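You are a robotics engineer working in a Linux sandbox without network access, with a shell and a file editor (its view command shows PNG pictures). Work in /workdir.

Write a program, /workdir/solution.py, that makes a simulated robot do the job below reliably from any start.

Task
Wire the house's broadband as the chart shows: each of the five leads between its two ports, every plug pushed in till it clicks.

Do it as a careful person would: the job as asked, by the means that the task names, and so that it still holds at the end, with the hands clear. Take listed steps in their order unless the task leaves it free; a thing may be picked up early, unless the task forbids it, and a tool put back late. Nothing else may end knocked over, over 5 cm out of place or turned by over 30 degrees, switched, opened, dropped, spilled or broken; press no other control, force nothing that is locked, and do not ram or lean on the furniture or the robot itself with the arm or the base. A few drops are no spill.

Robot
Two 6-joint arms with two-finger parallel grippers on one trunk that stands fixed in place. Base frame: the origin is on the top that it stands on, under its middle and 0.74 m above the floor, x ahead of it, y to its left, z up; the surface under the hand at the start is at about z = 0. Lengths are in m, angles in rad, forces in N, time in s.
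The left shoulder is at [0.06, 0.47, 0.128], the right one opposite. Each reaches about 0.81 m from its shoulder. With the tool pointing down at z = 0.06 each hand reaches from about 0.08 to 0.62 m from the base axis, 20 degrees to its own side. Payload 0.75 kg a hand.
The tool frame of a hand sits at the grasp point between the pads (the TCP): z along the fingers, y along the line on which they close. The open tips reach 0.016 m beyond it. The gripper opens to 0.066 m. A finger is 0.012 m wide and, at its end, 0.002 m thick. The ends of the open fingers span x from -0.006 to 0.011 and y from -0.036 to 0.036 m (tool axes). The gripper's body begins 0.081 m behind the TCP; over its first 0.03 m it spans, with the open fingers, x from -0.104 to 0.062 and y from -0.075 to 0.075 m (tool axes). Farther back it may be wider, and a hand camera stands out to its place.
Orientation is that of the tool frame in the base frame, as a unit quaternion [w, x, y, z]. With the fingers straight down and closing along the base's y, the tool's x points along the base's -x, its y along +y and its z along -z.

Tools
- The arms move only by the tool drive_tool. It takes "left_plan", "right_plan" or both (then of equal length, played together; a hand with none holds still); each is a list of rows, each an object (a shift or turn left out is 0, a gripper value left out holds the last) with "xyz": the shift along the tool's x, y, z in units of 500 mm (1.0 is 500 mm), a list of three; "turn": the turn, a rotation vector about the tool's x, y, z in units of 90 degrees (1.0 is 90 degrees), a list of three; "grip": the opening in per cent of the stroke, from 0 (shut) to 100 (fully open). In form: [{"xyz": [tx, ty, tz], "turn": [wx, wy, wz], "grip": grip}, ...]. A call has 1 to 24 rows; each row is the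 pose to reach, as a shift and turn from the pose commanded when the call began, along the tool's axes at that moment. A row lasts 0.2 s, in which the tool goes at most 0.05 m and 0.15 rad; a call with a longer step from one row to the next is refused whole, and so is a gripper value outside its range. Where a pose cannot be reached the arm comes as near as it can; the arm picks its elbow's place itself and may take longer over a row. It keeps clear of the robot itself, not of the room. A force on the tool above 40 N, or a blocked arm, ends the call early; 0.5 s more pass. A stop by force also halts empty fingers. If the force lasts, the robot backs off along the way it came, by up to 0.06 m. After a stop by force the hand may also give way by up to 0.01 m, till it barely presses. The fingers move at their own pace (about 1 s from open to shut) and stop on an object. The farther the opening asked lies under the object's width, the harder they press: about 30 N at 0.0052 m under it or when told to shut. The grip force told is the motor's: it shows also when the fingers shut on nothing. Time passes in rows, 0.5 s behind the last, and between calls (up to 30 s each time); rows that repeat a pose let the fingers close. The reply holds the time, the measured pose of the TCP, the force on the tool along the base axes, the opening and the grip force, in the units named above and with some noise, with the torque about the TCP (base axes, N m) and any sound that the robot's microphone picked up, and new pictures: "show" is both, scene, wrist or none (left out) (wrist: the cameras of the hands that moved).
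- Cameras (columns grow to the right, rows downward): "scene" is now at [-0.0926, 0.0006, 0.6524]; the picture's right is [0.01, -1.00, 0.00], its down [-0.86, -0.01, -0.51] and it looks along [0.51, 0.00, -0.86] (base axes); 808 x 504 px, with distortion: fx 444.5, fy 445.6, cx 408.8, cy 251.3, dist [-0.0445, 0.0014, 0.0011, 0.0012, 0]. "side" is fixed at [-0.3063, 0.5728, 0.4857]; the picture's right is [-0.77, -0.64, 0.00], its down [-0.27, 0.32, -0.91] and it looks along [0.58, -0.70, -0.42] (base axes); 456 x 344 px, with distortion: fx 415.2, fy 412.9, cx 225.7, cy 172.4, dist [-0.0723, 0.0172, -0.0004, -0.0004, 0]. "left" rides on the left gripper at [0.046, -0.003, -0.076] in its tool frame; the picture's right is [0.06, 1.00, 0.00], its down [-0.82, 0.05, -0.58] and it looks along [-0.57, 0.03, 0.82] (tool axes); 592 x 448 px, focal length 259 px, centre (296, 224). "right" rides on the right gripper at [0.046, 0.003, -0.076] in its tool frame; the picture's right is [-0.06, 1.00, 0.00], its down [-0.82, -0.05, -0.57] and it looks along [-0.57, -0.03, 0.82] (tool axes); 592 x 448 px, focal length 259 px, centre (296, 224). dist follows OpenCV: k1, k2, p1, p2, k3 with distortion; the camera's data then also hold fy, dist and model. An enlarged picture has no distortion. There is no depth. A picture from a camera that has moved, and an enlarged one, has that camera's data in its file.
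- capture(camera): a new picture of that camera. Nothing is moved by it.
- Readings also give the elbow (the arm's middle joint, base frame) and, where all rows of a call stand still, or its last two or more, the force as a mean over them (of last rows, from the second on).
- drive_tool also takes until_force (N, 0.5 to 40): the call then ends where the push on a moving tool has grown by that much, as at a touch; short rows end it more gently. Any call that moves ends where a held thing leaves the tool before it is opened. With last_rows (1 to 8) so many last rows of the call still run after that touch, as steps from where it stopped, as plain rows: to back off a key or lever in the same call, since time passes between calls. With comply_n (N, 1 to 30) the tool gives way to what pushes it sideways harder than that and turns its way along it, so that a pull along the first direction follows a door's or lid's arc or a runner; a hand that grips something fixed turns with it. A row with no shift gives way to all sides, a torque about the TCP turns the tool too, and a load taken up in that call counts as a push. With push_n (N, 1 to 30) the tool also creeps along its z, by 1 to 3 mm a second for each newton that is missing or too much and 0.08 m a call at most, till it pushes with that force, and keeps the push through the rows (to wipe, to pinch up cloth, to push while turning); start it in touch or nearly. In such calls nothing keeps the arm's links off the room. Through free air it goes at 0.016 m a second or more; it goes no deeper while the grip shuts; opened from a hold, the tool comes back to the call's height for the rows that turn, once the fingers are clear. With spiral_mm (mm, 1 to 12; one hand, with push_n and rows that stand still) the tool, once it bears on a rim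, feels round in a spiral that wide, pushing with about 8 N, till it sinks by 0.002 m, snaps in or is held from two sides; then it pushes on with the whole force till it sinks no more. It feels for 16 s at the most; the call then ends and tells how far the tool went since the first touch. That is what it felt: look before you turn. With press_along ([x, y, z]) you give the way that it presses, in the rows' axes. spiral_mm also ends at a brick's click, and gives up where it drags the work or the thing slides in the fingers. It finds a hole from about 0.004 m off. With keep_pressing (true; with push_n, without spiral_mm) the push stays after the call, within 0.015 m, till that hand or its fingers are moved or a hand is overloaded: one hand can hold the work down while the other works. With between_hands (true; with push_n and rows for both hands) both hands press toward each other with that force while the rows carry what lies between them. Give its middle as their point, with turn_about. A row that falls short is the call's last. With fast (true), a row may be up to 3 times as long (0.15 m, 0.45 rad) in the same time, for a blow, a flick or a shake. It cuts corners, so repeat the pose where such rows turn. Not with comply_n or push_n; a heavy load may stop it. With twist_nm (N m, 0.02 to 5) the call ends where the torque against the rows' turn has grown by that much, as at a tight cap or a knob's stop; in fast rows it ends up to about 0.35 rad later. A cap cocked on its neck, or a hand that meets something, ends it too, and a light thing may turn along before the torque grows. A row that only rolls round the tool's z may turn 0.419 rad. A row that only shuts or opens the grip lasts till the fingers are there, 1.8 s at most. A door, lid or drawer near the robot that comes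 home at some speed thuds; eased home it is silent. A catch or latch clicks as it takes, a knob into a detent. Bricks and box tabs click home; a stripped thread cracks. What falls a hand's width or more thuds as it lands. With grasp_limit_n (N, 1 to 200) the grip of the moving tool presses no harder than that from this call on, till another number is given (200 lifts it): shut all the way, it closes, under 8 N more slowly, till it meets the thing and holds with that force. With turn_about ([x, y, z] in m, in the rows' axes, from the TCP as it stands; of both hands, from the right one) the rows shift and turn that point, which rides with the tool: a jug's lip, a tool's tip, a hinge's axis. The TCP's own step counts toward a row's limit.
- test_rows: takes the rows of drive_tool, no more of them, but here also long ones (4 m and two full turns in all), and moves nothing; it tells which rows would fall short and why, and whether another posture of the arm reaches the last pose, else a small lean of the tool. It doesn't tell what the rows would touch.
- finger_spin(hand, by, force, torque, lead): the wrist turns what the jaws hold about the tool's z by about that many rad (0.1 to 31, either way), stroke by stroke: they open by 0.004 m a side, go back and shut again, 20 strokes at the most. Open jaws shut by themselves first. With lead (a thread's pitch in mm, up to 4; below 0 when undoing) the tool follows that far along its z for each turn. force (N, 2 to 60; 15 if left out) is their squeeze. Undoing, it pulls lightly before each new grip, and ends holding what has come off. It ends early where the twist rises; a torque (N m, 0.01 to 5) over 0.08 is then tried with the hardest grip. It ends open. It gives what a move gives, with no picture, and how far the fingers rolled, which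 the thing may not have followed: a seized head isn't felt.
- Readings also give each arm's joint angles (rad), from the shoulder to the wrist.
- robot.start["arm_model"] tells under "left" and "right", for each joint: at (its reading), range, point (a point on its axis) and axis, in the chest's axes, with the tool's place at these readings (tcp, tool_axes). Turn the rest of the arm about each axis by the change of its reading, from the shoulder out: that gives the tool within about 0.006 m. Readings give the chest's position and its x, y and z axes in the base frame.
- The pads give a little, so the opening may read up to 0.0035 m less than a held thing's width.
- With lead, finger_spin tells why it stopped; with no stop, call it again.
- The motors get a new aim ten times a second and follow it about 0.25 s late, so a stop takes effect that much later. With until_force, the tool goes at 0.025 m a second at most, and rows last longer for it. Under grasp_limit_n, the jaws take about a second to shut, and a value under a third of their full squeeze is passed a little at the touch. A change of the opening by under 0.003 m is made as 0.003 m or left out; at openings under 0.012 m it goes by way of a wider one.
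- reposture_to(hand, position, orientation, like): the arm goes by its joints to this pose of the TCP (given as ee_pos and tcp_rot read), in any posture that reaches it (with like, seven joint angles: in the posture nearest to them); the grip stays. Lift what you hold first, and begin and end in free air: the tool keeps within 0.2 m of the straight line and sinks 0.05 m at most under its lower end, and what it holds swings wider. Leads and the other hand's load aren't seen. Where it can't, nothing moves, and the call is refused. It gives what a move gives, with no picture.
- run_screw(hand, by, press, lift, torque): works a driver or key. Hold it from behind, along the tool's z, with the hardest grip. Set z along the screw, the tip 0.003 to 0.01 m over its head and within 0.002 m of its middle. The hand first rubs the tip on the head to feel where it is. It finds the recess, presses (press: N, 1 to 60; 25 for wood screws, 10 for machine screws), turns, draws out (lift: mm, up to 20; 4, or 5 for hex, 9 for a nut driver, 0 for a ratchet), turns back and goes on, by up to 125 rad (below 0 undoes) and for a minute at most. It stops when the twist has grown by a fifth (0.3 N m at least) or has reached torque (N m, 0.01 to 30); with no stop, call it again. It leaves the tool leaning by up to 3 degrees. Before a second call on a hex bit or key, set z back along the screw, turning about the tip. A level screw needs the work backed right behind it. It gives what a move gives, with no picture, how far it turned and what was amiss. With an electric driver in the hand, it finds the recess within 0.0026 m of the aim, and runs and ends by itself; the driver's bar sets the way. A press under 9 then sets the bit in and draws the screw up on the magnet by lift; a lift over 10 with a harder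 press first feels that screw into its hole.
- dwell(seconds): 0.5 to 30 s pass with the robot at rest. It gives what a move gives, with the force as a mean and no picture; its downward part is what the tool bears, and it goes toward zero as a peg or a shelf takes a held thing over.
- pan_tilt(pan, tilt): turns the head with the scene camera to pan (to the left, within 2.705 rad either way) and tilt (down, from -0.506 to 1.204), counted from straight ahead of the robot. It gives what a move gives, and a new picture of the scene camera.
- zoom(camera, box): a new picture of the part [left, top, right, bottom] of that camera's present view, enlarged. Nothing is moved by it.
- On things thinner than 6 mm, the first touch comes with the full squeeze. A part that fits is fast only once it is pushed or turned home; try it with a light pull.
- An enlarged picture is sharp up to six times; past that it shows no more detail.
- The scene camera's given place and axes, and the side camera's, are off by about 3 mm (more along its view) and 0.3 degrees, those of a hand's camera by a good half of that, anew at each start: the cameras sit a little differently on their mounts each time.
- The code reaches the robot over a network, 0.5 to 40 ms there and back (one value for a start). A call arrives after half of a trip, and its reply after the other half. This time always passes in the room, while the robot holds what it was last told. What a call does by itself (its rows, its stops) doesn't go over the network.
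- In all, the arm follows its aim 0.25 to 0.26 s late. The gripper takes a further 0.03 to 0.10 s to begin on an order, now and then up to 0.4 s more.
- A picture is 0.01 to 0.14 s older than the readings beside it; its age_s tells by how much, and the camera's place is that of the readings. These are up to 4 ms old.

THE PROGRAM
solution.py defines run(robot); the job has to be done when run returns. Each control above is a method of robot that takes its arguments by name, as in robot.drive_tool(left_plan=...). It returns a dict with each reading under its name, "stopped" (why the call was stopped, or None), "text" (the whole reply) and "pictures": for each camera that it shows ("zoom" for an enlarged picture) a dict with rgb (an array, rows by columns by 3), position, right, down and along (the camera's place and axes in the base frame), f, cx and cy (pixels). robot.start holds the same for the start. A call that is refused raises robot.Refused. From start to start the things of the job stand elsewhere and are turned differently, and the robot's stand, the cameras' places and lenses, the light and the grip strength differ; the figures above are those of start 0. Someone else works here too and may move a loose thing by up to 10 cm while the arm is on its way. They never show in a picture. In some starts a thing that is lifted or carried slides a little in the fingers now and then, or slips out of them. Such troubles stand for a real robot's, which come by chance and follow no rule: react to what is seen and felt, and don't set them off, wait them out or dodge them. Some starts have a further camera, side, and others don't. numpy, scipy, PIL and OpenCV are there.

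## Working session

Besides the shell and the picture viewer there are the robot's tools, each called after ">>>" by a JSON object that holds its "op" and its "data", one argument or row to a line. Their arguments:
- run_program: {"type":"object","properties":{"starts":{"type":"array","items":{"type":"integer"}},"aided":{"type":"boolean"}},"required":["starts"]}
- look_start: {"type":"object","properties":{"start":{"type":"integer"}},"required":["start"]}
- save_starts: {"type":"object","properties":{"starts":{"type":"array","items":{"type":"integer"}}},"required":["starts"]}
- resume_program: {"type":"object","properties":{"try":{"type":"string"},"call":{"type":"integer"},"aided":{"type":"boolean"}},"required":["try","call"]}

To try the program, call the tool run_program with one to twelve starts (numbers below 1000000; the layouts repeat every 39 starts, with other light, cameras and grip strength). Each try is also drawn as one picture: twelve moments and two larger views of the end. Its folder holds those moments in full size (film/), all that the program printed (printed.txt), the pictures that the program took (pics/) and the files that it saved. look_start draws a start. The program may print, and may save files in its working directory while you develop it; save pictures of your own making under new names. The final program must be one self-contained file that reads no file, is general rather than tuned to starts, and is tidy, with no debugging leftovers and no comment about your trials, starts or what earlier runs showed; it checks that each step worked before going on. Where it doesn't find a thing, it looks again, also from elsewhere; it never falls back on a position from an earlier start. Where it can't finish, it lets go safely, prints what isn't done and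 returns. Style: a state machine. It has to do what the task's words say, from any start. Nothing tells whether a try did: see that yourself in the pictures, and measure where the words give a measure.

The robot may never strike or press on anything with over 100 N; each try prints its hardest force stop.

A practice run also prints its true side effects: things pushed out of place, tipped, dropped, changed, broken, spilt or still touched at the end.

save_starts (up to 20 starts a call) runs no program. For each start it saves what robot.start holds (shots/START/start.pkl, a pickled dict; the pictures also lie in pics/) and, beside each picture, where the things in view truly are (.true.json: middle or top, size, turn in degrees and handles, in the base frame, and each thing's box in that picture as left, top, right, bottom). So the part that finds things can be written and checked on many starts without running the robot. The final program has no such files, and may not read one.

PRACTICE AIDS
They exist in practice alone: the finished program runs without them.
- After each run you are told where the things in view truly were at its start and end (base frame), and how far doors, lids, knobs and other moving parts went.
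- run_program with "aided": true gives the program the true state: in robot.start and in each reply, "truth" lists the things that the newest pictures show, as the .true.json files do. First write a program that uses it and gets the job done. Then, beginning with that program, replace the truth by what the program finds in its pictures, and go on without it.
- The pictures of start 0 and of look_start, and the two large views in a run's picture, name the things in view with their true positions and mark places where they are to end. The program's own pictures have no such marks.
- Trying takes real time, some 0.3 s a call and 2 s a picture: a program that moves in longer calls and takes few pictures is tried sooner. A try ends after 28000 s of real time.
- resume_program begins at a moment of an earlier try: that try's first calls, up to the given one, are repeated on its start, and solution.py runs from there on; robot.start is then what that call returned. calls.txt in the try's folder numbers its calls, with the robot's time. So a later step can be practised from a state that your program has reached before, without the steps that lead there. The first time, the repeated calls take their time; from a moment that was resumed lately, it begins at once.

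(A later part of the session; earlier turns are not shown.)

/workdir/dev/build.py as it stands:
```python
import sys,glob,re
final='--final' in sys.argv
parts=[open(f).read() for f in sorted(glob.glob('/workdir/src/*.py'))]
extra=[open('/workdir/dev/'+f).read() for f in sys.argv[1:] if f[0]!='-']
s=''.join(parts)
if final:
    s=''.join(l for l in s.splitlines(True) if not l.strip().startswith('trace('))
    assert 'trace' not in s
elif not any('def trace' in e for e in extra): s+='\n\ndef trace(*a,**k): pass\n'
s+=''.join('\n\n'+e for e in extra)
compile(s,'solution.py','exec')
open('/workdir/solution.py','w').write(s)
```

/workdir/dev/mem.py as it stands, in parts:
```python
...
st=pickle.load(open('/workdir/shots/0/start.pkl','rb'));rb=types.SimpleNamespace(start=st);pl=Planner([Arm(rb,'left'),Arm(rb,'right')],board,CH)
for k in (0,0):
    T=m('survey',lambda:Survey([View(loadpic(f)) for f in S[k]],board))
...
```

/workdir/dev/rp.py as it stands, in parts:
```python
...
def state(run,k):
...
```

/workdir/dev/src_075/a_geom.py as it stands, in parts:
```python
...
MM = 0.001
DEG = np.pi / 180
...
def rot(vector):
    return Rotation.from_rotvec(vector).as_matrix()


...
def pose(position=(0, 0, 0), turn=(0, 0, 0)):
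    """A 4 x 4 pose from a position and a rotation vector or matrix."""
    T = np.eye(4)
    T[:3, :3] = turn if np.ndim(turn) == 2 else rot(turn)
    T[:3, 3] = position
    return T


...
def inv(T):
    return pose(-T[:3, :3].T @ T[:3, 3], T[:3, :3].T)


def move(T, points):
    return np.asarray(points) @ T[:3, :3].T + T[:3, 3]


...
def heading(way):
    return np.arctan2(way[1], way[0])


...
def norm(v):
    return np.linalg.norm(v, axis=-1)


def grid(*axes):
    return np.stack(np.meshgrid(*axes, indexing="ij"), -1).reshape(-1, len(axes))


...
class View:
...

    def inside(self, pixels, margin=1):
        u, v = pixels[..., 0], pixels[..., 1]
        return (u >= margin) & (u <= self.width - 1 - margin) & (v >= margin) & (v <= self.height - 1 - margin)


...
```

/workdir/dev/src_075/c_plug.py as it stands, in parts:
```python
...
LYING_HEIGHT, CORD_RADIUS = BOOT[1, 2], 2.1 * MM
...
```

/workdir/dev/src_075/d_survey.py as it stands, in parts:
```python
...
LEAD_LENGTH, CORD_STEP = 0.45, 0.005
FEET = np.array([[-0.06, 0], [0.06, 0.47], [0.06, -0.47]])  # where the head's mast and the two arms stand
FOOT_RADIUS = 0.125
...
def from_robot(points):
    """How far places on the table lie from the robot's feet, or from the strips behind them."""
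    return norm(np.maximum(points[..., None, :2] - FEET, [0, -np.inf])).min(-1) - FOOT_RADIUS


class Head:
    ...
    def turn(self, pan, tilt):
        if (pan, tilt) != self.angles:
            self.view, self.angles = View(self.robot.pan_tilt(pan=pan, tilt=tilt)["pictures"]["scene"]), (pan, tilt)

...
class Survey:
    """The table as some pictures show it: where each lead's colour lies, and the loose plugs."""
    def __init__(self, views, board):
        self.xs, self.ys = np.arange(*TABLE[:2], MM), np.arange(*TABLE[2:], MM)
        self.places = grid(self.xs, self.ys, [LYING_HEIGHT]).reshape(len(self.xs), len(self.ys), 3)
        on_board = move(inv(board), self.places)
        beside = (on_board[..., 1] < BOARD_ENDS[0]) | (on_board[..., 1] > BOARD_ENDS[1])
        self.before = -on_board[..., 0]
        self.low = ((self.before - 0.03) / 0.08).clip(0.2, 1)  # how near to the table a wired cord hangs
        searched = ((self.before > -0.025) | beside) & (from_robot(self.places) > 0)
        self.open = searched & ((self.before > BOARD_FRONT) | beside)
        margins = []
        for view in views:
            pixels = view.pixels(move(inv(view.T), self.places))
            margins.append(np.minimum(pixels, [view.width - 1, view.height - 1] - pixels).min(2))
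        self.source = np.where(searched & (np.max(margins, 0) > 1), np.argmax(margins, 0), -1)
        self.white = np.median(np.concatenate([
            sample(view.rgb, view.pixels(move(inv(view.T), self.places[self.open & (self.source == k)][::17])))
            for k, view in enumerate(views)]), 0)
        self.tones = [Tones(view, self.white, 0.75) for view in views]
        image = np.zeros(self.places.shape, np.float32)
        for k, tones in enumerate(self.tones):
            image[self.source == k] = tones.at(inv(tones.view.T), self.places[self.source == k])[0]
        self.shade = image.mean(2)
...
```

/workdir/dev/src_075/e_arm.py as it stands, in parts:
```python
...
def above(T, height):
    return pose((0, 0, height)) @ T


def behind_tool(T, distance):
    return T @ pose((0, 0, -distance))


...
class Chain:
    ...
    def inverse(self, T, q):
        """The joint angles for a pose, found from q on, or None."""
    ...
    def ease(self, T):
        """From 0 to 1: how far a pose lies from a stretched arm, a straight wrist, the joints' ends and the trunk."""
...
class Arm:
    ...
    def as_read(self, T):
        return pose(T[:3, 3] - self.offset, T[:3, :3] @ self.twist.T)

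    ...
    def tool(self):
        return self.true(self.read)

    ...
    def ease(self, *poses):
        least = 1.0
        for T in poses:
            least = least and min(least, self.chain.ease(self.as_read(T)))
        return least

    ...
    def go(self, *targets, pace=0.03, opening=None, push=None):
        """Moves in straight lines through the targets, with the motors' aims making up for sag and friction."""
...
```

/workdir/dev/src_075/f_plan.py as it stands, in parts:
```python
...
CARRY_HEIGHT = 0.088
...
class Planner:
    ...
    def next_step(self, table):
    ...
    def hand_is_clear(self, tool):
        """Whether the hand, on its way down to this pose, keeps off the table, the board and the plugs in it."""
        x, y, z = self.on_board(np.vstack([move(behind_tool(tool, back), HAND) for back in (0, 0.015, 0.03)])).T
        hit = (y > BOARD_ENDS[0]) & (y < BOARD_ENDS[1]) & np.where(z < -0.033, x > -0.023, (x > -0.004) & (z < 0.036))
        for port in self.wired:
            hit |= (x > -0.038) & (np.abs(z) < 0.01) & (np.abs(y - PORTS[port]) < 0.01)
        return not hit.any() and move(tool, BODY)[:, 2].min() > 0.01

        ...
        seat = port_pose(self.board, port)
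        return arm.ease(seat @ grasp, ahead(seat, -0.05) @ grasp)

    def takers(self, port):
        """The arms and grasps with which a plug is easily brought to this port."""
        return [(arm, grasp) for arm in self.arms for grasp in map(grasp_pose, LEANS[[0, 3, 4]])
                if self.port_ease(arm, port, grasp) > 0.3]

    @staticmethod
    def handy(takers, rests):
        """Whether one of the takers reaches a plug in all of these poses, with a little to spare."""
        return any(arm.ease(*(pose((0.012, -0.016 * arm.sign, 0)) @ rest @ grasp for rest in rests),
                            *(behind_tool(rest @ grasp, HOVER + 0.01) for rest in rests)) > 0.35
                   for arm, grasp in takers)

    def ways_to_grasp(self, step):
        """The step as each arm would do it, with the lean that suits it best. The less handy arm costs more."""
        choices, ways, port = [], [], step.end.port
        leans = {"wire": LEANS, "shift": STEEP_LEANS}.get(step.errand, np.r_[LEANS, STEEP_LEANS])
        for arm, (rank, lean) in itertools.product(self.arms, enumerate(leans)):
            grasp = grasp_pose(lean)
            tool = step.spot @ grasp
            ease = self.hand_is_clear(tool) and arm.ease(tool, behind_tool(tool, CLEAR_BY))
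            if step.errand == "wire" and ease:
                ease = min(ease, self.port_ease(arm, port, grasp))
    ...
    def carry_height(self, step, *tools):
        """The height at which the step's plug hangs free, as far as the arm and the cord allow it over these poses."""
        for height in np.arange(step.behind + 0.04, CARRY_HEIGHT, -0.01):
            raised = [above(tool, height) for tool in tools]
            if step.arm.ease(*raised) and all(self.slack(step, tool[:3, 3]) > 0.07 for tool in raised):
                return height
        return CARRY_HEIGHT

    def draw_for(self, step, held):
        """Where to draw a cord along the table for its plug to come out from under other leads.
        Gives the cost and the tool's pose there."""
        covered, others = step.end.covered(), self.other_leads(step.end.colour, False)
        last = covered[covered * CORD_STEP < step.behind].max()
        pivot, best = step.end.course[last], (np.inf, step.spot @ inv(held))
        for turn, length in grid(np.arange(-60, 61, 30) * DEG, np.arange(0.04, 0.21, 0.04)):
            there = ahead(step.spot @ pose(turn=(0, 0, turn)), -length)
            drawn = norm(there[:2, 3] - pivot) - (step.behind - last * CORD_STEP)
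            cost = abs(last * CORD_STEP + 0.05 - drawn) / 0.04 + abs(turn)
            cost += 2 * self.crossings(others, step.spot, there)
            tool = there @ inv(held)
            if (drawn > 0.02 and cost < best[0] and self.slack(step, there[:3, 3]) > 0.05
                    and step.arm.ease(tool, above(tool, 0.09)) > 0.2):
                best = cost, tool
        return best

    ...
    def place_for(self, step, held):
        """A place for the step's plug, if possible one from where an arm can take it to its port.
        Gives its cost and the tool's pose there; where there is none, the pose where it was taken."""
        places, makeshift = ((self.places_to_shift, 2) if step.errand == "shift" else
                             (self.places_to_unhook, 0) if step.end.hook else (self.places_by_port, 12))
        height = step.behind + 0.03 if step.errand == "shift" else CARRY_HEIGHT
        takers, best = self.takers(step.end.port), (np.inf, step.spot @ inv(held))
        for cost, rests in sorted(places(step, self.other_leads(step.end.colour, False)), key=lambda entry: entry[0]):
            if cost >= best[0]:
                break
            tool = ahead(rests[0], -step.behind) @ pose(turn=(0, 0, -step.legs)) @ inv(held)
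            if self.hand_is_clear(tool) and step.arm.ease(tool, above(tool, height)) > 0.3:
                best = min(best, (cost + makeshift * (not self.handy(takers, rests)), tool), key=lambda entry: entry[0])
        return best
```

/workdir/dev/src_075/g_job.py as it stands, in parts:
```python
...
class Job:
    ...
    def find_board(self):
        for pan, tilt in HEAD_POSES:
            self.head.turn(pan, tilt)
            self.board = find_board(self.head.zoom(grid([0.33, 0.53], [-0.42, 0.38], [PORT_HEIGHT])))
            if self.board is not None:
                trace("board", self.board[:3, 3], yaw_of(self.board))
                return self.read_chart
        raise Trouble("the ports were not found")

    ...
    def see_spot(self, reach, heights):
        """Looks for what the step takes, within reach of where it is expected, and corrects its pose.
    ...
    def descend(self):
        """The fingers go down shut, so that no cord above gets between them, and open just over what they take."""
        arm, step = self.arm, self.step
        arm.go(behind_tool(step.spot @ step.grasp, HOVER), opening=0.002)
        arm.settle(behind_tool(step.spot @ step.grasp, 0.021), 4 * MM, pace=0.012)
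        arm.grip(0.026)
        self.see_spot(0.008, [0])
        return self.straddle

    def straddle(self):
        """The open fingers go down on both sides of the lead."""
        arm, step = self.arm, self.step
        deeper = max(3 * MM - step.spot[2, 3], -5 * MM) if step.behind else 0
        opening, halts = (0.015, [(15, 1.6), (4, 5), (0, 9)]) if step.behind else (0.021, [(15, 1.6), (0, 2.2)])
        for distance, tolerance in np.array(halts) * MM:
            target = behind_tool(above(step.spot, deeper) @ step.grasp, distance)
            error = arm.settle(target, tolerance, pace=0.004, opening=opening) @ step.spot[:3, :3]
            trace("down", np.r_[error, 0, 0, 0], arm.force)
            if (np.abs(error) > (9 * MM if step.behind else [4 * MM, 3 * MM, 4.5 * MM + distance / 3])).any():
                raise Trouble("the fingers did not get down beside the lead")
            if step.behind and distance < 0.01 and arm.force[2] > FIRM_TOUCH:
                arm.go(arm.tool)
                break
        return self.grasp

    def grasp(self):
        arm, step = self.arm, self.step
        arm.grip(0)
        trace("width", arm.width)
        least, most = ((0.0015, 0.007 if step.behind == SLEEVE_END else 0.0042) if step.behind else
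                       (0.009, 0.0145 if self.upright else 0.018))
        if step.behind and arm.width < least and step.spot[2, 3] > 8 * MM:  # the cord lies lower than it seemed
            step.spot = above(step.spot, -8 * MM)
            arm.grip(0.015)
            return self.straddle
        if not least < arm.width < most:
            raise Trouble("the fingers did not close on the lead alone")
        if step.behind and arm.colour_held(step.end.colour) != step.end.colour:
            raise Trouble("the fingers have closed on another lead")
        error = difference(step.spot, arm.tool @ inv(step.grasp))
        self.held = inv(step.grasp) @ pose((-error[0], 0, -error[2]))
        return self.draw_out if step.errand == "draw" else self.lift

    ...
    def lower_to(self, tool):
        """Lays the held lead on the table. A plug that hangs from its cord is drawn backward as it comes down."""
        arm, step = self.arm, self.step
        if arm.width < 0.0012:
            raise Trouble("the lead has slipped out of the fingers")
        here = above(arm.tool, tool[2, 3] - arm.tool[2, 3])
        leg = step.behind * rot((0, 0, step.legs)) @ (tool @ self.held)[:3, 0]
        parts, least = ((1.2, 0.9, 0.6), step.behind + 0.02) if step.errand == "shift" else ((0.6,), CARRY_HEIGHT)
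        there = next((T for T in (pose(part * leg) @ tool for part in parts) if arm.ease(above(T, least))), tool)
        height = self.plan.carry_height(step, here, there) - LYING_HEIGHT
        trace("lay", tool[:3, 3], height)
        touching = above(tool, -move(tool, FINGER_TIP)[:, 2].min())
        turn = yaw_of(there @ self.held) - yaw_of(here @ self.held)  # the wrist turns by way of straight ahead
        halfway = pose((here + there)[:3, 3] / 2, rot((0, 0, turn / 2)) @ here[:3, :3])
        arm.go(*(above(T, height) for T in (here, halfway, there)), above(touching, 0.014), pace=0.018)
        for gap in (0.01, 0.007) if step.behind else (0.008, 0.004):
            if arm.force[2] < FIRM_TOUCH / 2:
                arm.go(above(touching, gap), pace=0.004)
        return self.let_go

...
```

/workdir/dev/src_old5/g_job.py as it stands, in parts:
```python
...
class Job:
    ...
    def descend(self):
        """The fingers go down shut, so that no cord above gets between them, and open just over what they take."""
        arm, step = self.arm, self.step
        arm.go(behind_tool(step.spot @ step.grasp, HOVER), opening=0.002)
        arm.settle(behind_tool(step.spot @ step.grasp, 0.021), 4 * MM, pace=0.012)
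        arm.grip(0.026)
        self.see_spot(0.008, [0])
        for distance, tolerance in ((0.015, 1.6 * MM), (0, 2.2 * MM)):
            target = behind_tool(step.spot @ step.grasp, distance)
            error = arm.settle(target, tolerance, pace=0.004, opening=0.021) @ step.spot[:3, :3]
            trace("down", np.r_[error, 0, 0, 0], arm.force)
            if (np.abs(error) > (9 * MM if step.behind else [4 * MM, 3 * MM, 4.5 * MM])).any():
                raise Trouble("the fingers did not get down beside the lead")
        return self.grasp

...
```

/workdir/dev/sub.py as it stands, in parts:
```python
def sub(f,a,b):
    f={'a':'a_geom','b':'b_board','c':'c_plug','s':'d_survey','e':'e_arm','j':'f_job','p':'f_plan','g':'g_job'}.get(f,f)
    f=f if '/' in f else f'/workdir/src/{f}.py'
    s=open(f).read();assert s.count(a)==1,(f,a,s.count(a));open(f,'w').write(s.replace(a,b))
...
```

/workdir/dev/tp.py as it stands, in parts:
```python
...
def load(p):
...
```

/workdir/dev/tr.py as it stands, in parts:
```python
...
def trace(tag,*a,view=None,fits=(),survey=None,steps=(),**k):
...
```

View /workdir/dev/v/m.png

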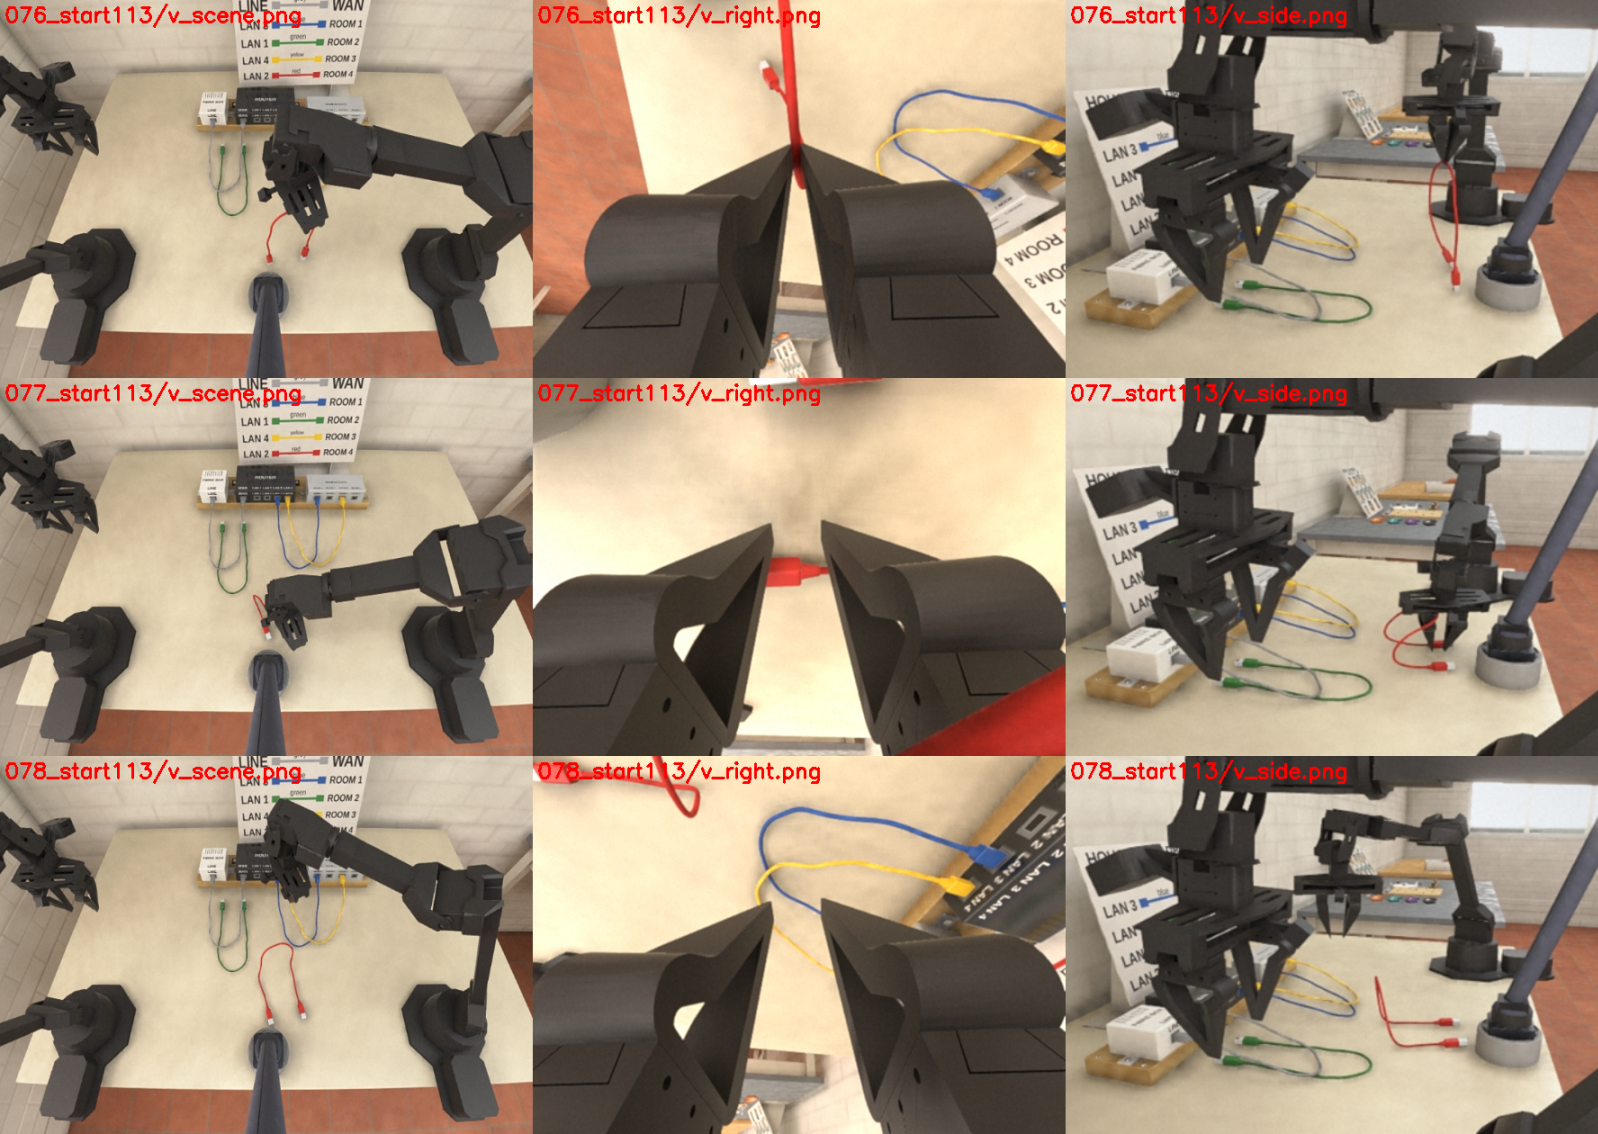

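```bash
cd /workdir/dev && grep -v " go " ../runs/075_start113/log.txt | awk '($1+0>=992 && $1+0<=1020)||($1+0>=1049 && $1+0<=1075)||($1+0>=1130 && $1+0<=1160)||($1+0>=1268 && $1+0<=1345)' | cut -c1-200 | grep -v "state\|survey"; cat > ms.py <<'E'
import glob,re,numpy as np
# all cord grasps: forces at the lowest halt and the width
for f in sorted(glob.glob('/workdir/runs/0[67]*/log.txt')):
    for l in open(f):
        if ' step ' in l: step=l.strip();D=[];C=[]
        if re.match(r'\s+[\d.]+ down ',l): D.append(l.split('down')[1].replace(' 0.0 0.0 0.0]',']').strip())
        if re.match(r'\s+[\d.]+ (cord|plug) ',l): C.append(l.split()[-1])
        m=re.match(r'\s+[\d.]+ width (\S+)',l)
        if m and float(m[1])<.0015: print(f.split('/')[-2],step,C[-1],D[-1],m[1])
E
python3 ms.py
```

```text
   1002.2 cord 0.731 [1.2 7.4 -4.2 0.0 -0.0 25.0] s193
   1007.0 cord 0.755 [-2.3 -5.1 3.3 0.0 -0.0 -10.0] s194
   1010.0 down [-0.7 -0.0 0.2 0.0 0.0 0.0] [ 1.7 -4.5 -0.8] 
   1011.6 down [-0.9 -0.8 -0.5 0.0 0.0 0.0] [ 0.3 -1.2  1.6] 
   1012.7 down [-0.1 -0.1 0.2 0.0 0.0 0.0] [-1.2  2.9  0.7] 
   1013.6 width 0 
1013.6 trouble grasp the fingers did not close on the lead alone 
   1060.0 cord 0.755 [-0.0 9.6 -0.7 0.0 -0.0 15.0] s201
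   1064.4 cord 0.755 [-0.8 -4.3 1.1 -0.0 0.0 -5.0] s202
   1066.4 down [0.0 -0.5 0.0 0.0 0.0 0.0] [ 0.9 -0.9  1.8] 
   1068.0 down [-0.6 0.6 -1.1 0.0 0.0 0.0] [-0.3 -0.4  2.3] 
   1069.1 down [0.8 -0.1 -0.1 0.0 0.0 0.0] [-2.   4.   1.9] 
   1070.0 width 0 
1070.0 trouble grasp the fingers did not close on the lead alone 
1130.3 step green ROOM 2 left shift 0.25 
   1142.6 cord 0.592 [0.4 3.0 -3.5 -0.0 0.0 30.0] s214
   1142.6 cord 0.168 [5.2 12.7 10.7 -0.0 0.0 30.0] s215
   1142.6 cord 0 [8.1 -12.2 30.0 -0.0 0.0 0.0] s216
   1142.6 cord 0 [12.2 -18.3 45.0 -0.0 0.0 0.0] s217
   1147.5 cord 0.724 [-0.9 -5.2 1.1 -0.0 0.0 -10.0] s218
   1150.5 down [-0.4 0.4 -0.2 0.0 0.0 0.0] [-1.8  4.4  0.9] 
   1152.1 down [-1.5 -0.2 -1.1 0.0 0.0 0.0] [-0.1 -1.1  2.2] 
   1153.2 down [0.2 0.4 -0.2 0.0 0.0 0.0] [-1.1  3.3  0.6] 
   1154.1 width 0 
1154.1 trouble grasp the fingers did not close on the lead alone 
1268.4 step green ROOM 2 right wire 0 
   1277.9 plug 0.656 True 0.533 [1.4 0.8 0.2 -6.4 13.7 0.1] s238
   1277.9 plug 0.738 False 0.5 [-12.4 2.8 8.8 -18.5 0.3 4.4] s239
   1277.9 plug 0.613 False 0.587 [-37.7 3.4 23.6 0.4 -0.1 0.7] s240
   1277.9 plug 0.412 False 0.433 [-55.5 -1.9 37.7 3.4 31.9 -3.1] s241
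   1290.0 plug 0.605 True 0.523 [7.3 -9.9 -5.6 -2.2 -14.1 3.0] s242
1290.0 trouble descend the hand cannot get at the green lead 
1302.4 step green ROOM 2 right lay 0.03 
   1313.5 plug 0.936 True 0.831 [-0.5 1.9 -1.6 -0.0 0.3 1.0] s244
   1321.0 plug 0.929 True 0.926 [1.8 -0.6 -0.1 0.3 0.6 0.2] s245
   1325.5 down [0.4 -0.2 0.1 0.0 0.0 0.0] [-3.6 -7.2  0. ] 
   1327.1 down [-0.5 1.8 1.3 0.0 0.0 0.0] [-4.1 -6.9  2.6] 
   1328.4 down [-0.2 1.3 2.3 0.0 0.0 0.0] [-3.6 -8.1  2. ] 
   1329.3 width 0.0031 
   1329.3 pinch green {'grey': 0.0, 'blue': 0.0, 'green': 1.2, 'yellow': 0.0, 'red': 0.0} s246
   1332.3 lay [ 0.35 -0.09  0.02] 0.082 
   1334.4 stopped stopped in row 8 (right hand): the force on the tool passed its limit at 40 N (the readings are from after the stop); the commanded pose is now the measured one 
1334.4 trouble lay_down the right arm stopped in row 8 (right hand): the force on the tool passed its limit at 40 N (the readings are from after the stop) 
   1334.4 lay [0.43 0.05 0.02] 0.082 
   1340.5 text right hand out of reach, approached as far as the arm can: row 1 (row 1: the arm can't take that pose from this posture; short by 0.0 m and 0.052 rad) 
   1340.5 stopped None 
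1340.5 trouble let_go the right arm fell short of its aim 
069_start145 546.8 step red ROOM 4 right draw 0.075 s076 [-0.6 0.5 0.2] [-0.6  0.2  1.6] 0
069_start145 616.8 step red ROOM 4 right wire 0 s087 [-1.3 1.2 1.9] [1.5 5.6 2. ] 0
069_start145 727.3 step red ROOM 4 right draw 0.115 s102 [0.6 -1.6 1.5] [-2.  -2.2  1.8] 0
069_start145 757.5 step red ROOM 4 right draw 0.085 s105 [-0.9 0.7 1.6] [-1.2 -3.9  0.9] 0
069_start145 873.8 step red ROOM 4 left draw 0.205 s122 [-0.2 0.0 -0.6] [0.4 0.3 2.8] 0
069_start145 906.0 step red ROOM 4 left draw 0.215 s128 [-0.7 -0.9 -1.9] [0.6 1.1 0.8] 0
069_start145 938.9 step red ROOM 4 right draw 0.135 s131 [-0.2 0.5 -0.2] [-0.2  0.1  2.6] 0
069_start145 1056.9 step red ROOM 4 right draw 0.145 s146 [0.0 -0.6 -0.6] [-0.4 -0.6  1.7] 0
069_start145 1222.6 step red ROOM 4 right draw 0.135 s165 [0.0 0.2 0.0] [ 2.7  7.3 -1.4] 0
069_start145 1255.8 step red ROOM 4 right lay 0.03 s171 [0.1 -1.0 -0.0] [-0.3  0.   2.3] 0
069_start145 1428.5 step red ROOM 4 left draw 0.215 s190 [-1.2 -0.2 -0.6] [0.3 0.7 2. ] 0
069_start145 1684.6 step red ROOM 4 left draw 0.195 s229 [-1.0 0.2 -1.9] [-1.8  2.7  0.2] 0
069_start145 1842.9 step red ROOM 4 right lay 0.03 s251 [0.5 -0.8 -0.4] [0.1 1.1 2.1] 0
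069_start145 2316.1 step red ROOM 4 left draw 0.135 s315 [-0.8 -0.4 -0.2] [-2.3  2.9  0.3] 0
069_start66 27.2 step blue ROOM 1 right turnhook 0.235 s007 [0.1 0.0 0.4] [ 0.  -0.3  1.4] 0
069_start67 998.8 step red ROOM 4 left lay 0.03 s143 [-0.0 -0.4 0.3] [-3.4  5.   0.5] 0
069_start67 1552.4 step red ROOM 4 right wire 0 s212 [0.8 -0.1 0.9] [-1.7 -4.6  1.7] 0
069_start67 1715.9 step red ROOM 4 right lay 0.03 s236 [2.0 3.5 6.5] [-3.2 -5.3  7.8] 0
069_start67 1754.2 step red ROOM 4 right wire 0 s242 [0.4 0.1 0.9] [-0.8 -4.3  1.2] 0
070_start78 237.1 step red ROOM 4 right shift 0.235 s039 [-1.5 0.7 0.6] [-0.9 -2.7  1.4] 0
070_start88 134.5 step red ROOM 4 right shift 0.235 s023 [0.5 -0.2 -0.1] [0.7 1.1 1.3] 0
070_start91 1547.0 step red LAN 2 right draw 0.115 s206 [0.3 0.6 0.7] [-0.4 -3.4  1. ] 0
073_start184 475.0 step red ROOM 4 right shift 0.235 s074 [-1.9 0.5 3.6] [-3.2 -7.   4.8] 0
074_start118 139.3 step red ROOM 4 right shift 0.235 s023 [0.0 0.5 0.2] [-1.5 -0.6  1.3] 0
074_start74 470.2 step green ROOM 2 left shift 0.235 s075 [0.3 0.6 0.7] [-0.1  1.2  2.4] 0
074_start74 1266.8 step green LAN 1 right lay 0.03 s167 [0.9 -0.7 0.2] [-0.8 -1.4  1.3] 0
074_start74 1301.5 step green LAN 1 right lay 0.045 s170 [1.0 -1.1 1.1] [-2.  -3.1  2. ] 0
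075_start113 991.5 step green ROOM 2 left shift 0.235 s194 [-0.1 -0.1 0.2] [-1.2  2.9  0.7] 0
075_start113 1048.8 step green ROOM 2 left shift 0.22 s202 [0.8 -0.1 -0.1] [-2.   4.   1.9] 0
075_start113 1130.3 step green ROOM 2 left shift 0.25 s218 [0.2 0.4 -0.2] [-1.1  3.3  0.6] 0
075_start113 1889.4 step red LAN 2 left shift 0.235 s335 [0.0 0.6 -0.5] [-0.1  4.4  1.3] 0
075_start113 1889.4 step red LAN 2 left shift 0.235 s335 [-0.7 1.2 -0.2] [-2.   4.9  1.2] 0
075_start113 1889.4 step red LAN 2 left shift 0.235 s335 [-0.2 -0.0 -0.7] [ 0.  -0.5  1.1] 0
```

```bash
cd /workdir/dev && cat > sw.py <<'E'
from tp import *
import re
from multiprocessing import Pool
def one(a):
    run,s,l=a
    pl,T=load(f'{run}/{s}.pkl');st=pl.next_step(T)
    if st is None: return (run[14:],s,None)
    if st.errand!='shift': return (run[14:],s,l,'NOW',st.end.colour,st.errand,st.behind,round(st.cost,1))
    held=inv(st.grasp);c,tool=pl.place_for(st,held)
    leg=st.behind*rot((0,0,st.legs))@(tool@held)[:3,0]
    return run[14:],s,l,st.arm.side,'%.1f %.1f'%(st.cost,c),tool[:2,3].round(2),round(heading(leg)/DEG),[round(st.arm.ease(above(pose(p*leg)@tool,st.behind+.02)),2) for p in(1.2,.9,.6,.3,0)],'q',st.arm.chain.inverse(st.arm.as_read(above(tool,st.behind+.02)),st.arm.chain.at).round(2)
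J=[]
for run in sorted(glob.glob('/workdir/runs/07[2-5]*')):
    n=0
    for l in open(run+'/log.txt'):
        m=re.search(r' survey .*(s\d+)$',l.strip('\n'))
        if m: s=m[1]
        if re.search(' step .*shift',l) and n<3: J.append((run,s,' '.join(l.split()[2:])));n+=1
with Pool(2) as p:
    for r in p.map(one,J): print(*r)
E
python3 sw.py; python3 -c "
import pickle;print(pickle.load(open('/workdir/shots/0/start.pkl','rb'))['arm_model']['right']['range'])"
```

```text
072_start83 s073 green ROOM 2 left shift 0.22 left 25.9 2.9 [0.09 0.07] 15 [1.0, 1.0, 1.0, 1.0, 0.31] q [ 1.55  0.03  1.45 -0.1   1.49  0.49]
072_start87 s057 red ROOM 4 right shift 0.22 right 24.7 1.7 [ 0.06 -0.2 ] 0 [1.0, 1.0, 1.0, 1.0, 0.94] q [ 1.56 -0.32  1.82  0.02  1.65  2.72]
072_start87 s101 green ROOM 2 left shift 0.235 left 27.3 3.2 [0.06 0.13] -15 [0.67, 1.0, 1.0, 1.0, 1.0] q [ 1.56 -0.17  1.62  0.03  1.55 -0.22]
073_start144 s005 blue ROOM 1 right shifthook 0.235 right 7.3 0.8 [ 0.11 -0.07] -15 [0.99, 1.0, 1.0, 1.0, 0.64] q [1.47 0.17 1.2  0.   1.74 0.35]
073_start184 s072 red ROOM 4 right shift 0.235 right 28.5 2.0 [ 0.17 -0.26] 0 [1.0, 1.0, 1.0, 1.0, 0.47] q [ 1.17 -0.33  1.78 -0.08  1.83  2.74]
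074_start118 s021 red ROOM 4 right shift 0.235 right 24.1 1.6 [ 0.11 -0.11] 15 [0.0, 0.0, 0.23, 0.72, 0.64] q [ 1.46  0.17  1.21 -0.08  1.94  2.85]
074_start68 s024 red ROOM 4 right shift 0.235 right 23.8 1.3 [ 0.05 -0.2 ] 15 [0.96, 1.0, 1.0, 1.0, 0.68] q [ 1.68 -0.16  1.6  -0.08  1.86  2.84]
074_start74 s053 red ROOM 4 right shift 0.235 right 24.1 1.6 [ 0.1  -0.26] 0 [1.0, 1.0, 1.0, 0.58, 0.3] q [ 1.41 -0.36  1.8  -0.06  1.87  2.83]
074_start74 s073 green ROOM 2 left shift 0.235 left 23.7 1.2 [0.1  0.04] 0 [0.0, 0.72, 1.0, 1.0, 0.75] q [ 1.47  0.13  1.26 -0.05  1.54 -0.05]
074_start74 s076 green ROOM 2 left shift 0.22 left 24.8 1.3 [0.12 0.04] 0 [0.03, 1.0, 1.0, 1.0, 0.69] q [ 1.47  0.14  1.29 -0.11  1.51  0.25]
074_start77 s021 blue LAN 3 left shift 0.235 left 24.2 1.7 [0.11 0.05] -15 [0.0, 0.0, 0.0, 0.97, 0.95] q [1.43 0.25 1.1  0.02 1.81 2.7 ]
075_start113 s053 red ROOM 4 right shift 0.235 right 24.0 1.5 [ 0.11 -0.05] 15 [0.0, 0.0, 0.0, 0.18, 0.32] q [ 1.48  0.36  0.95 -0.09  2.    2.68]
075_start113 s057 red LAN 2 left shift 0.235 left 8.7 2.2 [0.05 0.25] 0 [1.0, 1.0, 1.0, 0.73, 0.87] q [ 1.53 -0.57  1.94  0.04  1.56 -0.39]
075_start113 s062 red ROOM 4 right shift 0.235 right 8.8 1.8 [ 0.04 -0.25] 0 [1.0, 1.0, 1.0, 1.0, 0.74] q [ 1.69 -0.58  1.96 -0.06  1.59  0.36]
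075_start74 s053 red ROOM 4 right shift 0.235 right 24.1 1.6 [ 0.1  -0.26] 0 [1.0, 1.0, 1.0, 0.6, 0.37] q [ 1.4  -0.36  1.8  -0.06  1.87  2.85]
075_start74 s073 green ROOM 2 left shift 0.235 left 23.8 1.3 [0.1  0.04] 0 [0.0, 0.67, 1.0, 1.0, 0.8] q [ 1.46  0.13  1.26 -0.04  1.54 -0.08]
[[-3.05433, 3.05433], [-1.81514, 1.22173], [0.0, 0.0], [0.03491, 3.10669], [-3.05433, 3.05433], [-1.8326, 2.19911], [-3.05433, 3.05433]]
```

```bash
cd /workdir/dev && python3 - <<'E'
from sub import *
sub('g','''        leg = step.behind * rot((0, 0, step.legs)) @ (tool @ self.held)[:3, 0]
        parts, least = ((1.2, 0.9, 0.6), step.behind + 0.02) if step.errand == "shift" else ((0.6,), CARRY_HEIGHT)
        there = next((T for T in (pose(part * leg) @ tool for part in parts) if arm.ease(above(T, least))), tool)
        height = self.plan.carry_height(step, here, there) - LYING_HEIGHT
        trace("lay", tool[:3, 3], height)
''','''        there = (self.plan.run_ups(step, tool, self.held) + [tool])[0]
        trace("lay", tool[:3, 3], there[:3, 3], self.plan.carry_height(step, here, there))
''')
sub('g','''        arm.go(*(above(T, height) for T in (here, halfway, there)), above(touching, 0.014), pace=0.018)
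''','''        way = [above(T, self.plan.carry_height(step, T, there) - LYING_HEIGHT) for T in (here, halfway, there)]
        arm.go(*way, above(touching, 0.014), pace=0.018)
''')
sub('p','''    def draw_for(self, step, held):''','''    @staticmethod
    def run_ups(step, tool, held):
        """The poses within reach, the farthest first, from over which the hand can come down to this one.
        Without such a run-up, a long piece of cord would buckle and keep the kink."""
        leg = step.behind * rot((0, 0, step.legs)) @ (tool @ held)[:3, 0]
        parts, height = ((1.2, 0.85), step.behind + 0.02) if step.errand == "shift" else ((0.6, 0.35), CARRY_HEIGHT)
        return [T for T in (pose(part * leg) @ tool for part in parts) if step.arm.ease(above(T, height))]

    def draw_for(self, step, held):''')
sub('p','''            if self.hand_is_clear(tool) and step.arm.ease(tool, above(tool, height)) > 0.3:
''','''            if (self.hand_is_clear(tool) and step.arm.ease(tool, above(tool, height)) > 0.3
                    and self.run_ups(step, tool, held)):
''')
sub('g','''        self.see_spot(0.008, [0])
        return self.straddle
''','''        self.see_spot(0.008, [0])
        if step.behind:
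            step.spot = above(step.spot, max(3 * MM - step.spot[2, 3], -5 * MM))
        return self.straddle
''')
sub('g','''        deeper = max(3 * MM - step.spot[2, 3], -5 * MM) if step.behind else 0
''','')
sub('g','behind_tool(above(step.spot, deeper) @ step.grasp, distance)','behind_tool(step.spot @ step.grasp, distance)')
sub('g','''step.spot[2, 3] > 8 * MM:  # the cord lies lower than it seemed
            step.spot = above(step.spot, -8 * MM)
''','''step.spot[2, 3] > -3 * MM:  # the cord lies lower than it seemed
            step.spot = above(step.spot, -np.clip(step.spot[2, 3], 4 * MM, 8 * MM))
''')
E
grep -n "class Tones" -A28 ../src/c_plug.py; grep -n "def likeness" -A14 ../src/c_plug.py; grep -n "\.places\|\.source\|\.before\|\.low\b\|\.shade" ../src/[fg]*.py | cut -c1-150
```

```text
81:class Tones:
82-    """A picture as tones relative to the table top, smoothed to suit things at this distance."""
83-
84-    def __init__(self, view, white, distance, hidden=None):
85-        self.view, self.hidden = view, hidden
86-        self.image = logs(blur(view.rgb, max(0.6, 0.35 * MM * view.f / distance))) - logs(white)
87-
88-    def at(self, T, points, shifts=None):
89-        """Tones at a model's points, for each shift (camera's axes) if given, and whether they are in sight."""
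90-        points = move(T, points).astype(np.float32)
91-        if shifts is not None:
92-            points = points + shifts.astype(np.float32)[:, None]
93-        pixels = self.view.pixels(points).astype(np.float32)
94-        usable = self.view.inside(pixels)
95-        if self.hidden is not None:
96-            usable &= sample(self.hidden, pixels) < 0.5
97-        return sample(self.image, pixels), usable
98-
99-
100-def plug_scores(tones, T, shifts, colour, gap=1.3 * MM):
101-    """How well a plug of this colour shows at pose T, moved by each of the shifts: up to 1."""
102-    table = plug_edges(T)[::2]
103-    tag = table[:, 11]
104-    inner, usable = tones.at(T, table[:, :3] - gap * table[:, 6:9], shifts)
105-    outer, _ = tones.at(T, table[:, :3] + gap * table[:, 6:9], shifts)
106-    on_nose = np.isin(tag, (NOSE_SIDE, NOSE_TIP))
107-    fits = np.where(on_nose, np.maximum(likeness(inner, "grey"), 0.5 * (tag == NOSE_TIP)), likeness(inner, colour))
108-    step = inner - outer
109-    contrast = (norm(hue_of(step)) / np.where(on_nose, 0.12, 0.6 * norm(np.array(HUES[colour]))))
25:def likeness(tones, colour):
26-    """From 0 to 1: how much these tones (logs less the table's) look like a lead's colour."""
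27-    aim = np.array(HUES[colour], np.float32)
28-    size, hue = norm(aim), hue_of(tones)
29-    part = hue @ aim / size ** 2
30-    off = np.abs(hue @ (aim[::-1] * [1, -1]).astype(np.float32)) / size
31-    like = ((part - (0.5 if colour == "yellow" else 0.25)) / 0.3).clip(0, 1)
32-    like *= (2 - off / (0.05 + 0.13 * size)).clip(0, 1)
33-    if colour == "grey":
34-        like *= (3.2 - part).clip(0, 1) * ((tones[..., 1] + 1.3) / 0.3).clip(0, 1)
35-    return like
36-
37-
38-def behind(eye, points, box):
39-    """Which points this box hides from the eye."""
../src/f_plan.py:256:        weights = self.table.at(self.table.low, course[covered]) if len(covered) else 0
../src/f_plan.py:274:        return np.max([lead * (self.table.low if lying and self.begun(other) else 1)
../src/f_plan.py:384:        taken_up = blur(60 * others + 40 * ~(self.table.open & (self.table.before > 0.035)), 8)
../src/f_plan.py:427:        places, makeshift = ((self.places_to_shift, 2) if step.errand == "shift" else
../src/f_plan.py:428:                             (self.places_to_unhook, 0) if step.end.hook else (self.places_by_port, 12))
```

```bash
cd /workdir/dev && python3 - <<'E'
from sub import *
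sub('s','''    return norm(np.maximum(points[..., None, :2] - FEET, [0, -np.inf])).min(-1) - FOOT_RADIUS
''','''    return np.min([np.hypot((points[..., 0] - x).clip(0), points[..., 1] - y) for x, y in FEET], 0) - FOOT_RADIUS
''')
sub('s','FEET = np.array([[-0.06, 0], [0.06, 0.47], [0.06, -0.47]])','FEET = [(-0.06, 0), (0.06, 0.47), (0.06, -0.47)]')
sub('s','''        self.places = grid(self.xs, self.ys, [LYING_HEIGHT]).reshape(len(self.xs), len(self.ys), 3)
        on_board = move(inv(board), self.places)
''','''        self.places = np.float32(grid(self.xs, self.ys, [LYING_HEIGHT])).reshape(len(self.xs), len(self.ys), 3)
        on_board = move(np.float32(inv(board)), self.places)
''')
sub('s','''        margins = []
        for view in views:
            pixels = view.pixels(move(inv(view.T), self.places))
            margins.append(np.minimum(pixels, [view.width - 1, view.height - 1] - pixels).min(2))
''','''        margins = [view.margin(np.float32(view.pixels(move(np.float32(inv(view.T)), self.places)))) for view in views]
''')
sub('a','''    def inside(self, pixels, margin=1):
        u, v = pixels[..., 0], pixels[..., 1]
        return (u >= margin) & (u <= self.width - 1 - margin) & (v >= margin) & (v <= self.height - 1 - margin)
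''','''    def margin(self, pixels):
        """How far places lie inside the picture's rim."""
        u, v = pixels[..., 0], pixels[..., 1]
        return np.minimum(np.minimum(u, self.width - 1 - u), np.minimum(v, self.height - 1 - v))

    def inside(self, pixels, margin=1):
        return self.margin(pixels) >= margin
''')
sub('g','''            self.head.turn(pan, tilt)
            table = Survey(''','''            self.head.turn(pan, tilt)
            table = plan.table = None  # its maps are large
            table = Survey(''')
E
sed -i 's/^for k in (0,0):/for k in (0,0):\n    T=pl.table=None/' mem.py; python3 mem.py; python3 - <<'E'
from rp import *
pl,T=state('075_start120',-1)
for k,v in vars(T).items():
    if hasattr(v,'nbytes'): print(k,v.dtype,v.nbytes/1e6)
print({k:v.dtype for k,v in T.maps.items()},T.tones[0].image.dtype,T.tones[0].image.shape)
E
```

```text
imports 94.01953125 46756
board now 0 peak 58 rss 100 anon 47272 max 168 t 0.4
chart now 0 peak 47 rss 117 anon 63292 max 168 t 0.3
survey now 70 peak 145 rss 208 anon 156112 max 243 t 4.6
plan now 73 peak 104 rss 208 anon 156116 max 243 t 2.8
survey now 88 peak 164 rss 223 anon 170864 max 266 t 4.7
plan now 73 peak 104 rss 223 anon 170880 max 266 t 2.8
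find_lying now 78 peak 92 rss 225 anon 170884 max 266 t 0.9
find_held now 77 peak 86 rss 226 anon 171100 max 266 t 0.6
find_cord now 78 peak 87 rss 226 anon 171100 max 266 t 0.0
ports now 78 peak 92 rss 226 anon 171100 max 266 t 0.1
xs float64 0.00544
ys float64 0.00896
places float32 9.1392
before float32 3.0464
low float32 3.0464
open bool 0.7616
source int64 6.0928
white float32 1.2e-05
shade float32 3.0464
{'grey': dtype('float32'), 'blue': dtype('float32'), 'green': dtype('float32'), 'yellow': dtype('float32'), 'red': dtype('float32')} float32 (507, 808, 3)
```

```bash
cd /workdir && ls src dev && wc -l src/*.py && python3 dev/build.py tr.py && wc -l solution.py && python3 -c "import ast;ast.parse(open('solution.py').read())"
```

```text
dev:
an1.py
an10.py
an11.py
an12.py
an13.py
an2.py
an3.py
an4.py
an5.py
an6.py
an7.py
an9.py
bad.py
brd.py
build.py
cal.pkl
cam.py
cl.py
col.py
cs.py
cs2.py
d1.py
e1.py
e2.py
e3.py
e4.py
e5.py
en.py
few.py
fing.py
fm.py
fz.py
geo1.py
geo2.py
geo3.py
geo4.py
gp.py
hp.py
hz.py
kin.py
lg.sh
lib0.py
mem.py
mkb.py
mont.py
ms.py
own.py
pd.py
pp.py
probe.py
ps.py
r1.py
r120.py
rp.py
rq.py
rs.py
rs2.py
sg.py
sh.py
so.py
solution_067.py
src_067
src_069
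src_072
src_073
src_074
src_075
src_old1
src_old2
src_old3
src_old4
src_old5
src_old6
src_old7
src_old8
st1.py
st2.py
sub.py
sum.py
sv.py
sv2.py
sw.py
sx.py
sx2.py
t1.py
t2.py
t3.py
t4.py
t5.py
t6.py
t7.py
t8.py
t9.py
tb.py
tc.py
tc2.py
td.py
tf.py
tg.py
th.py
th2.py
tl.py
tl2.py
top.py
tp.py
tp2.py
tp3.py
tpit.py
tq.py
tr.py
tro.py
ts.py
tw.py
v
vis.py
x0.py
x1.py
x2.py
x3.py
x4.py
x5.py

src:
a_geom.py
b_board.py
c_plug.py
d_chart.py
d_survey.py
e_arm.py
f_plan.py
g_job.py
   213 src/a_geom.py
   104 src/b_board.py
   225 src/c_plug.py
    66 src/d_chart.py
   165 src/d_survey.py
   277 src/e_arm.py
   438 src/f_plan.py
   416 src/g_job.py
  1904 total
1973 solution.py
```

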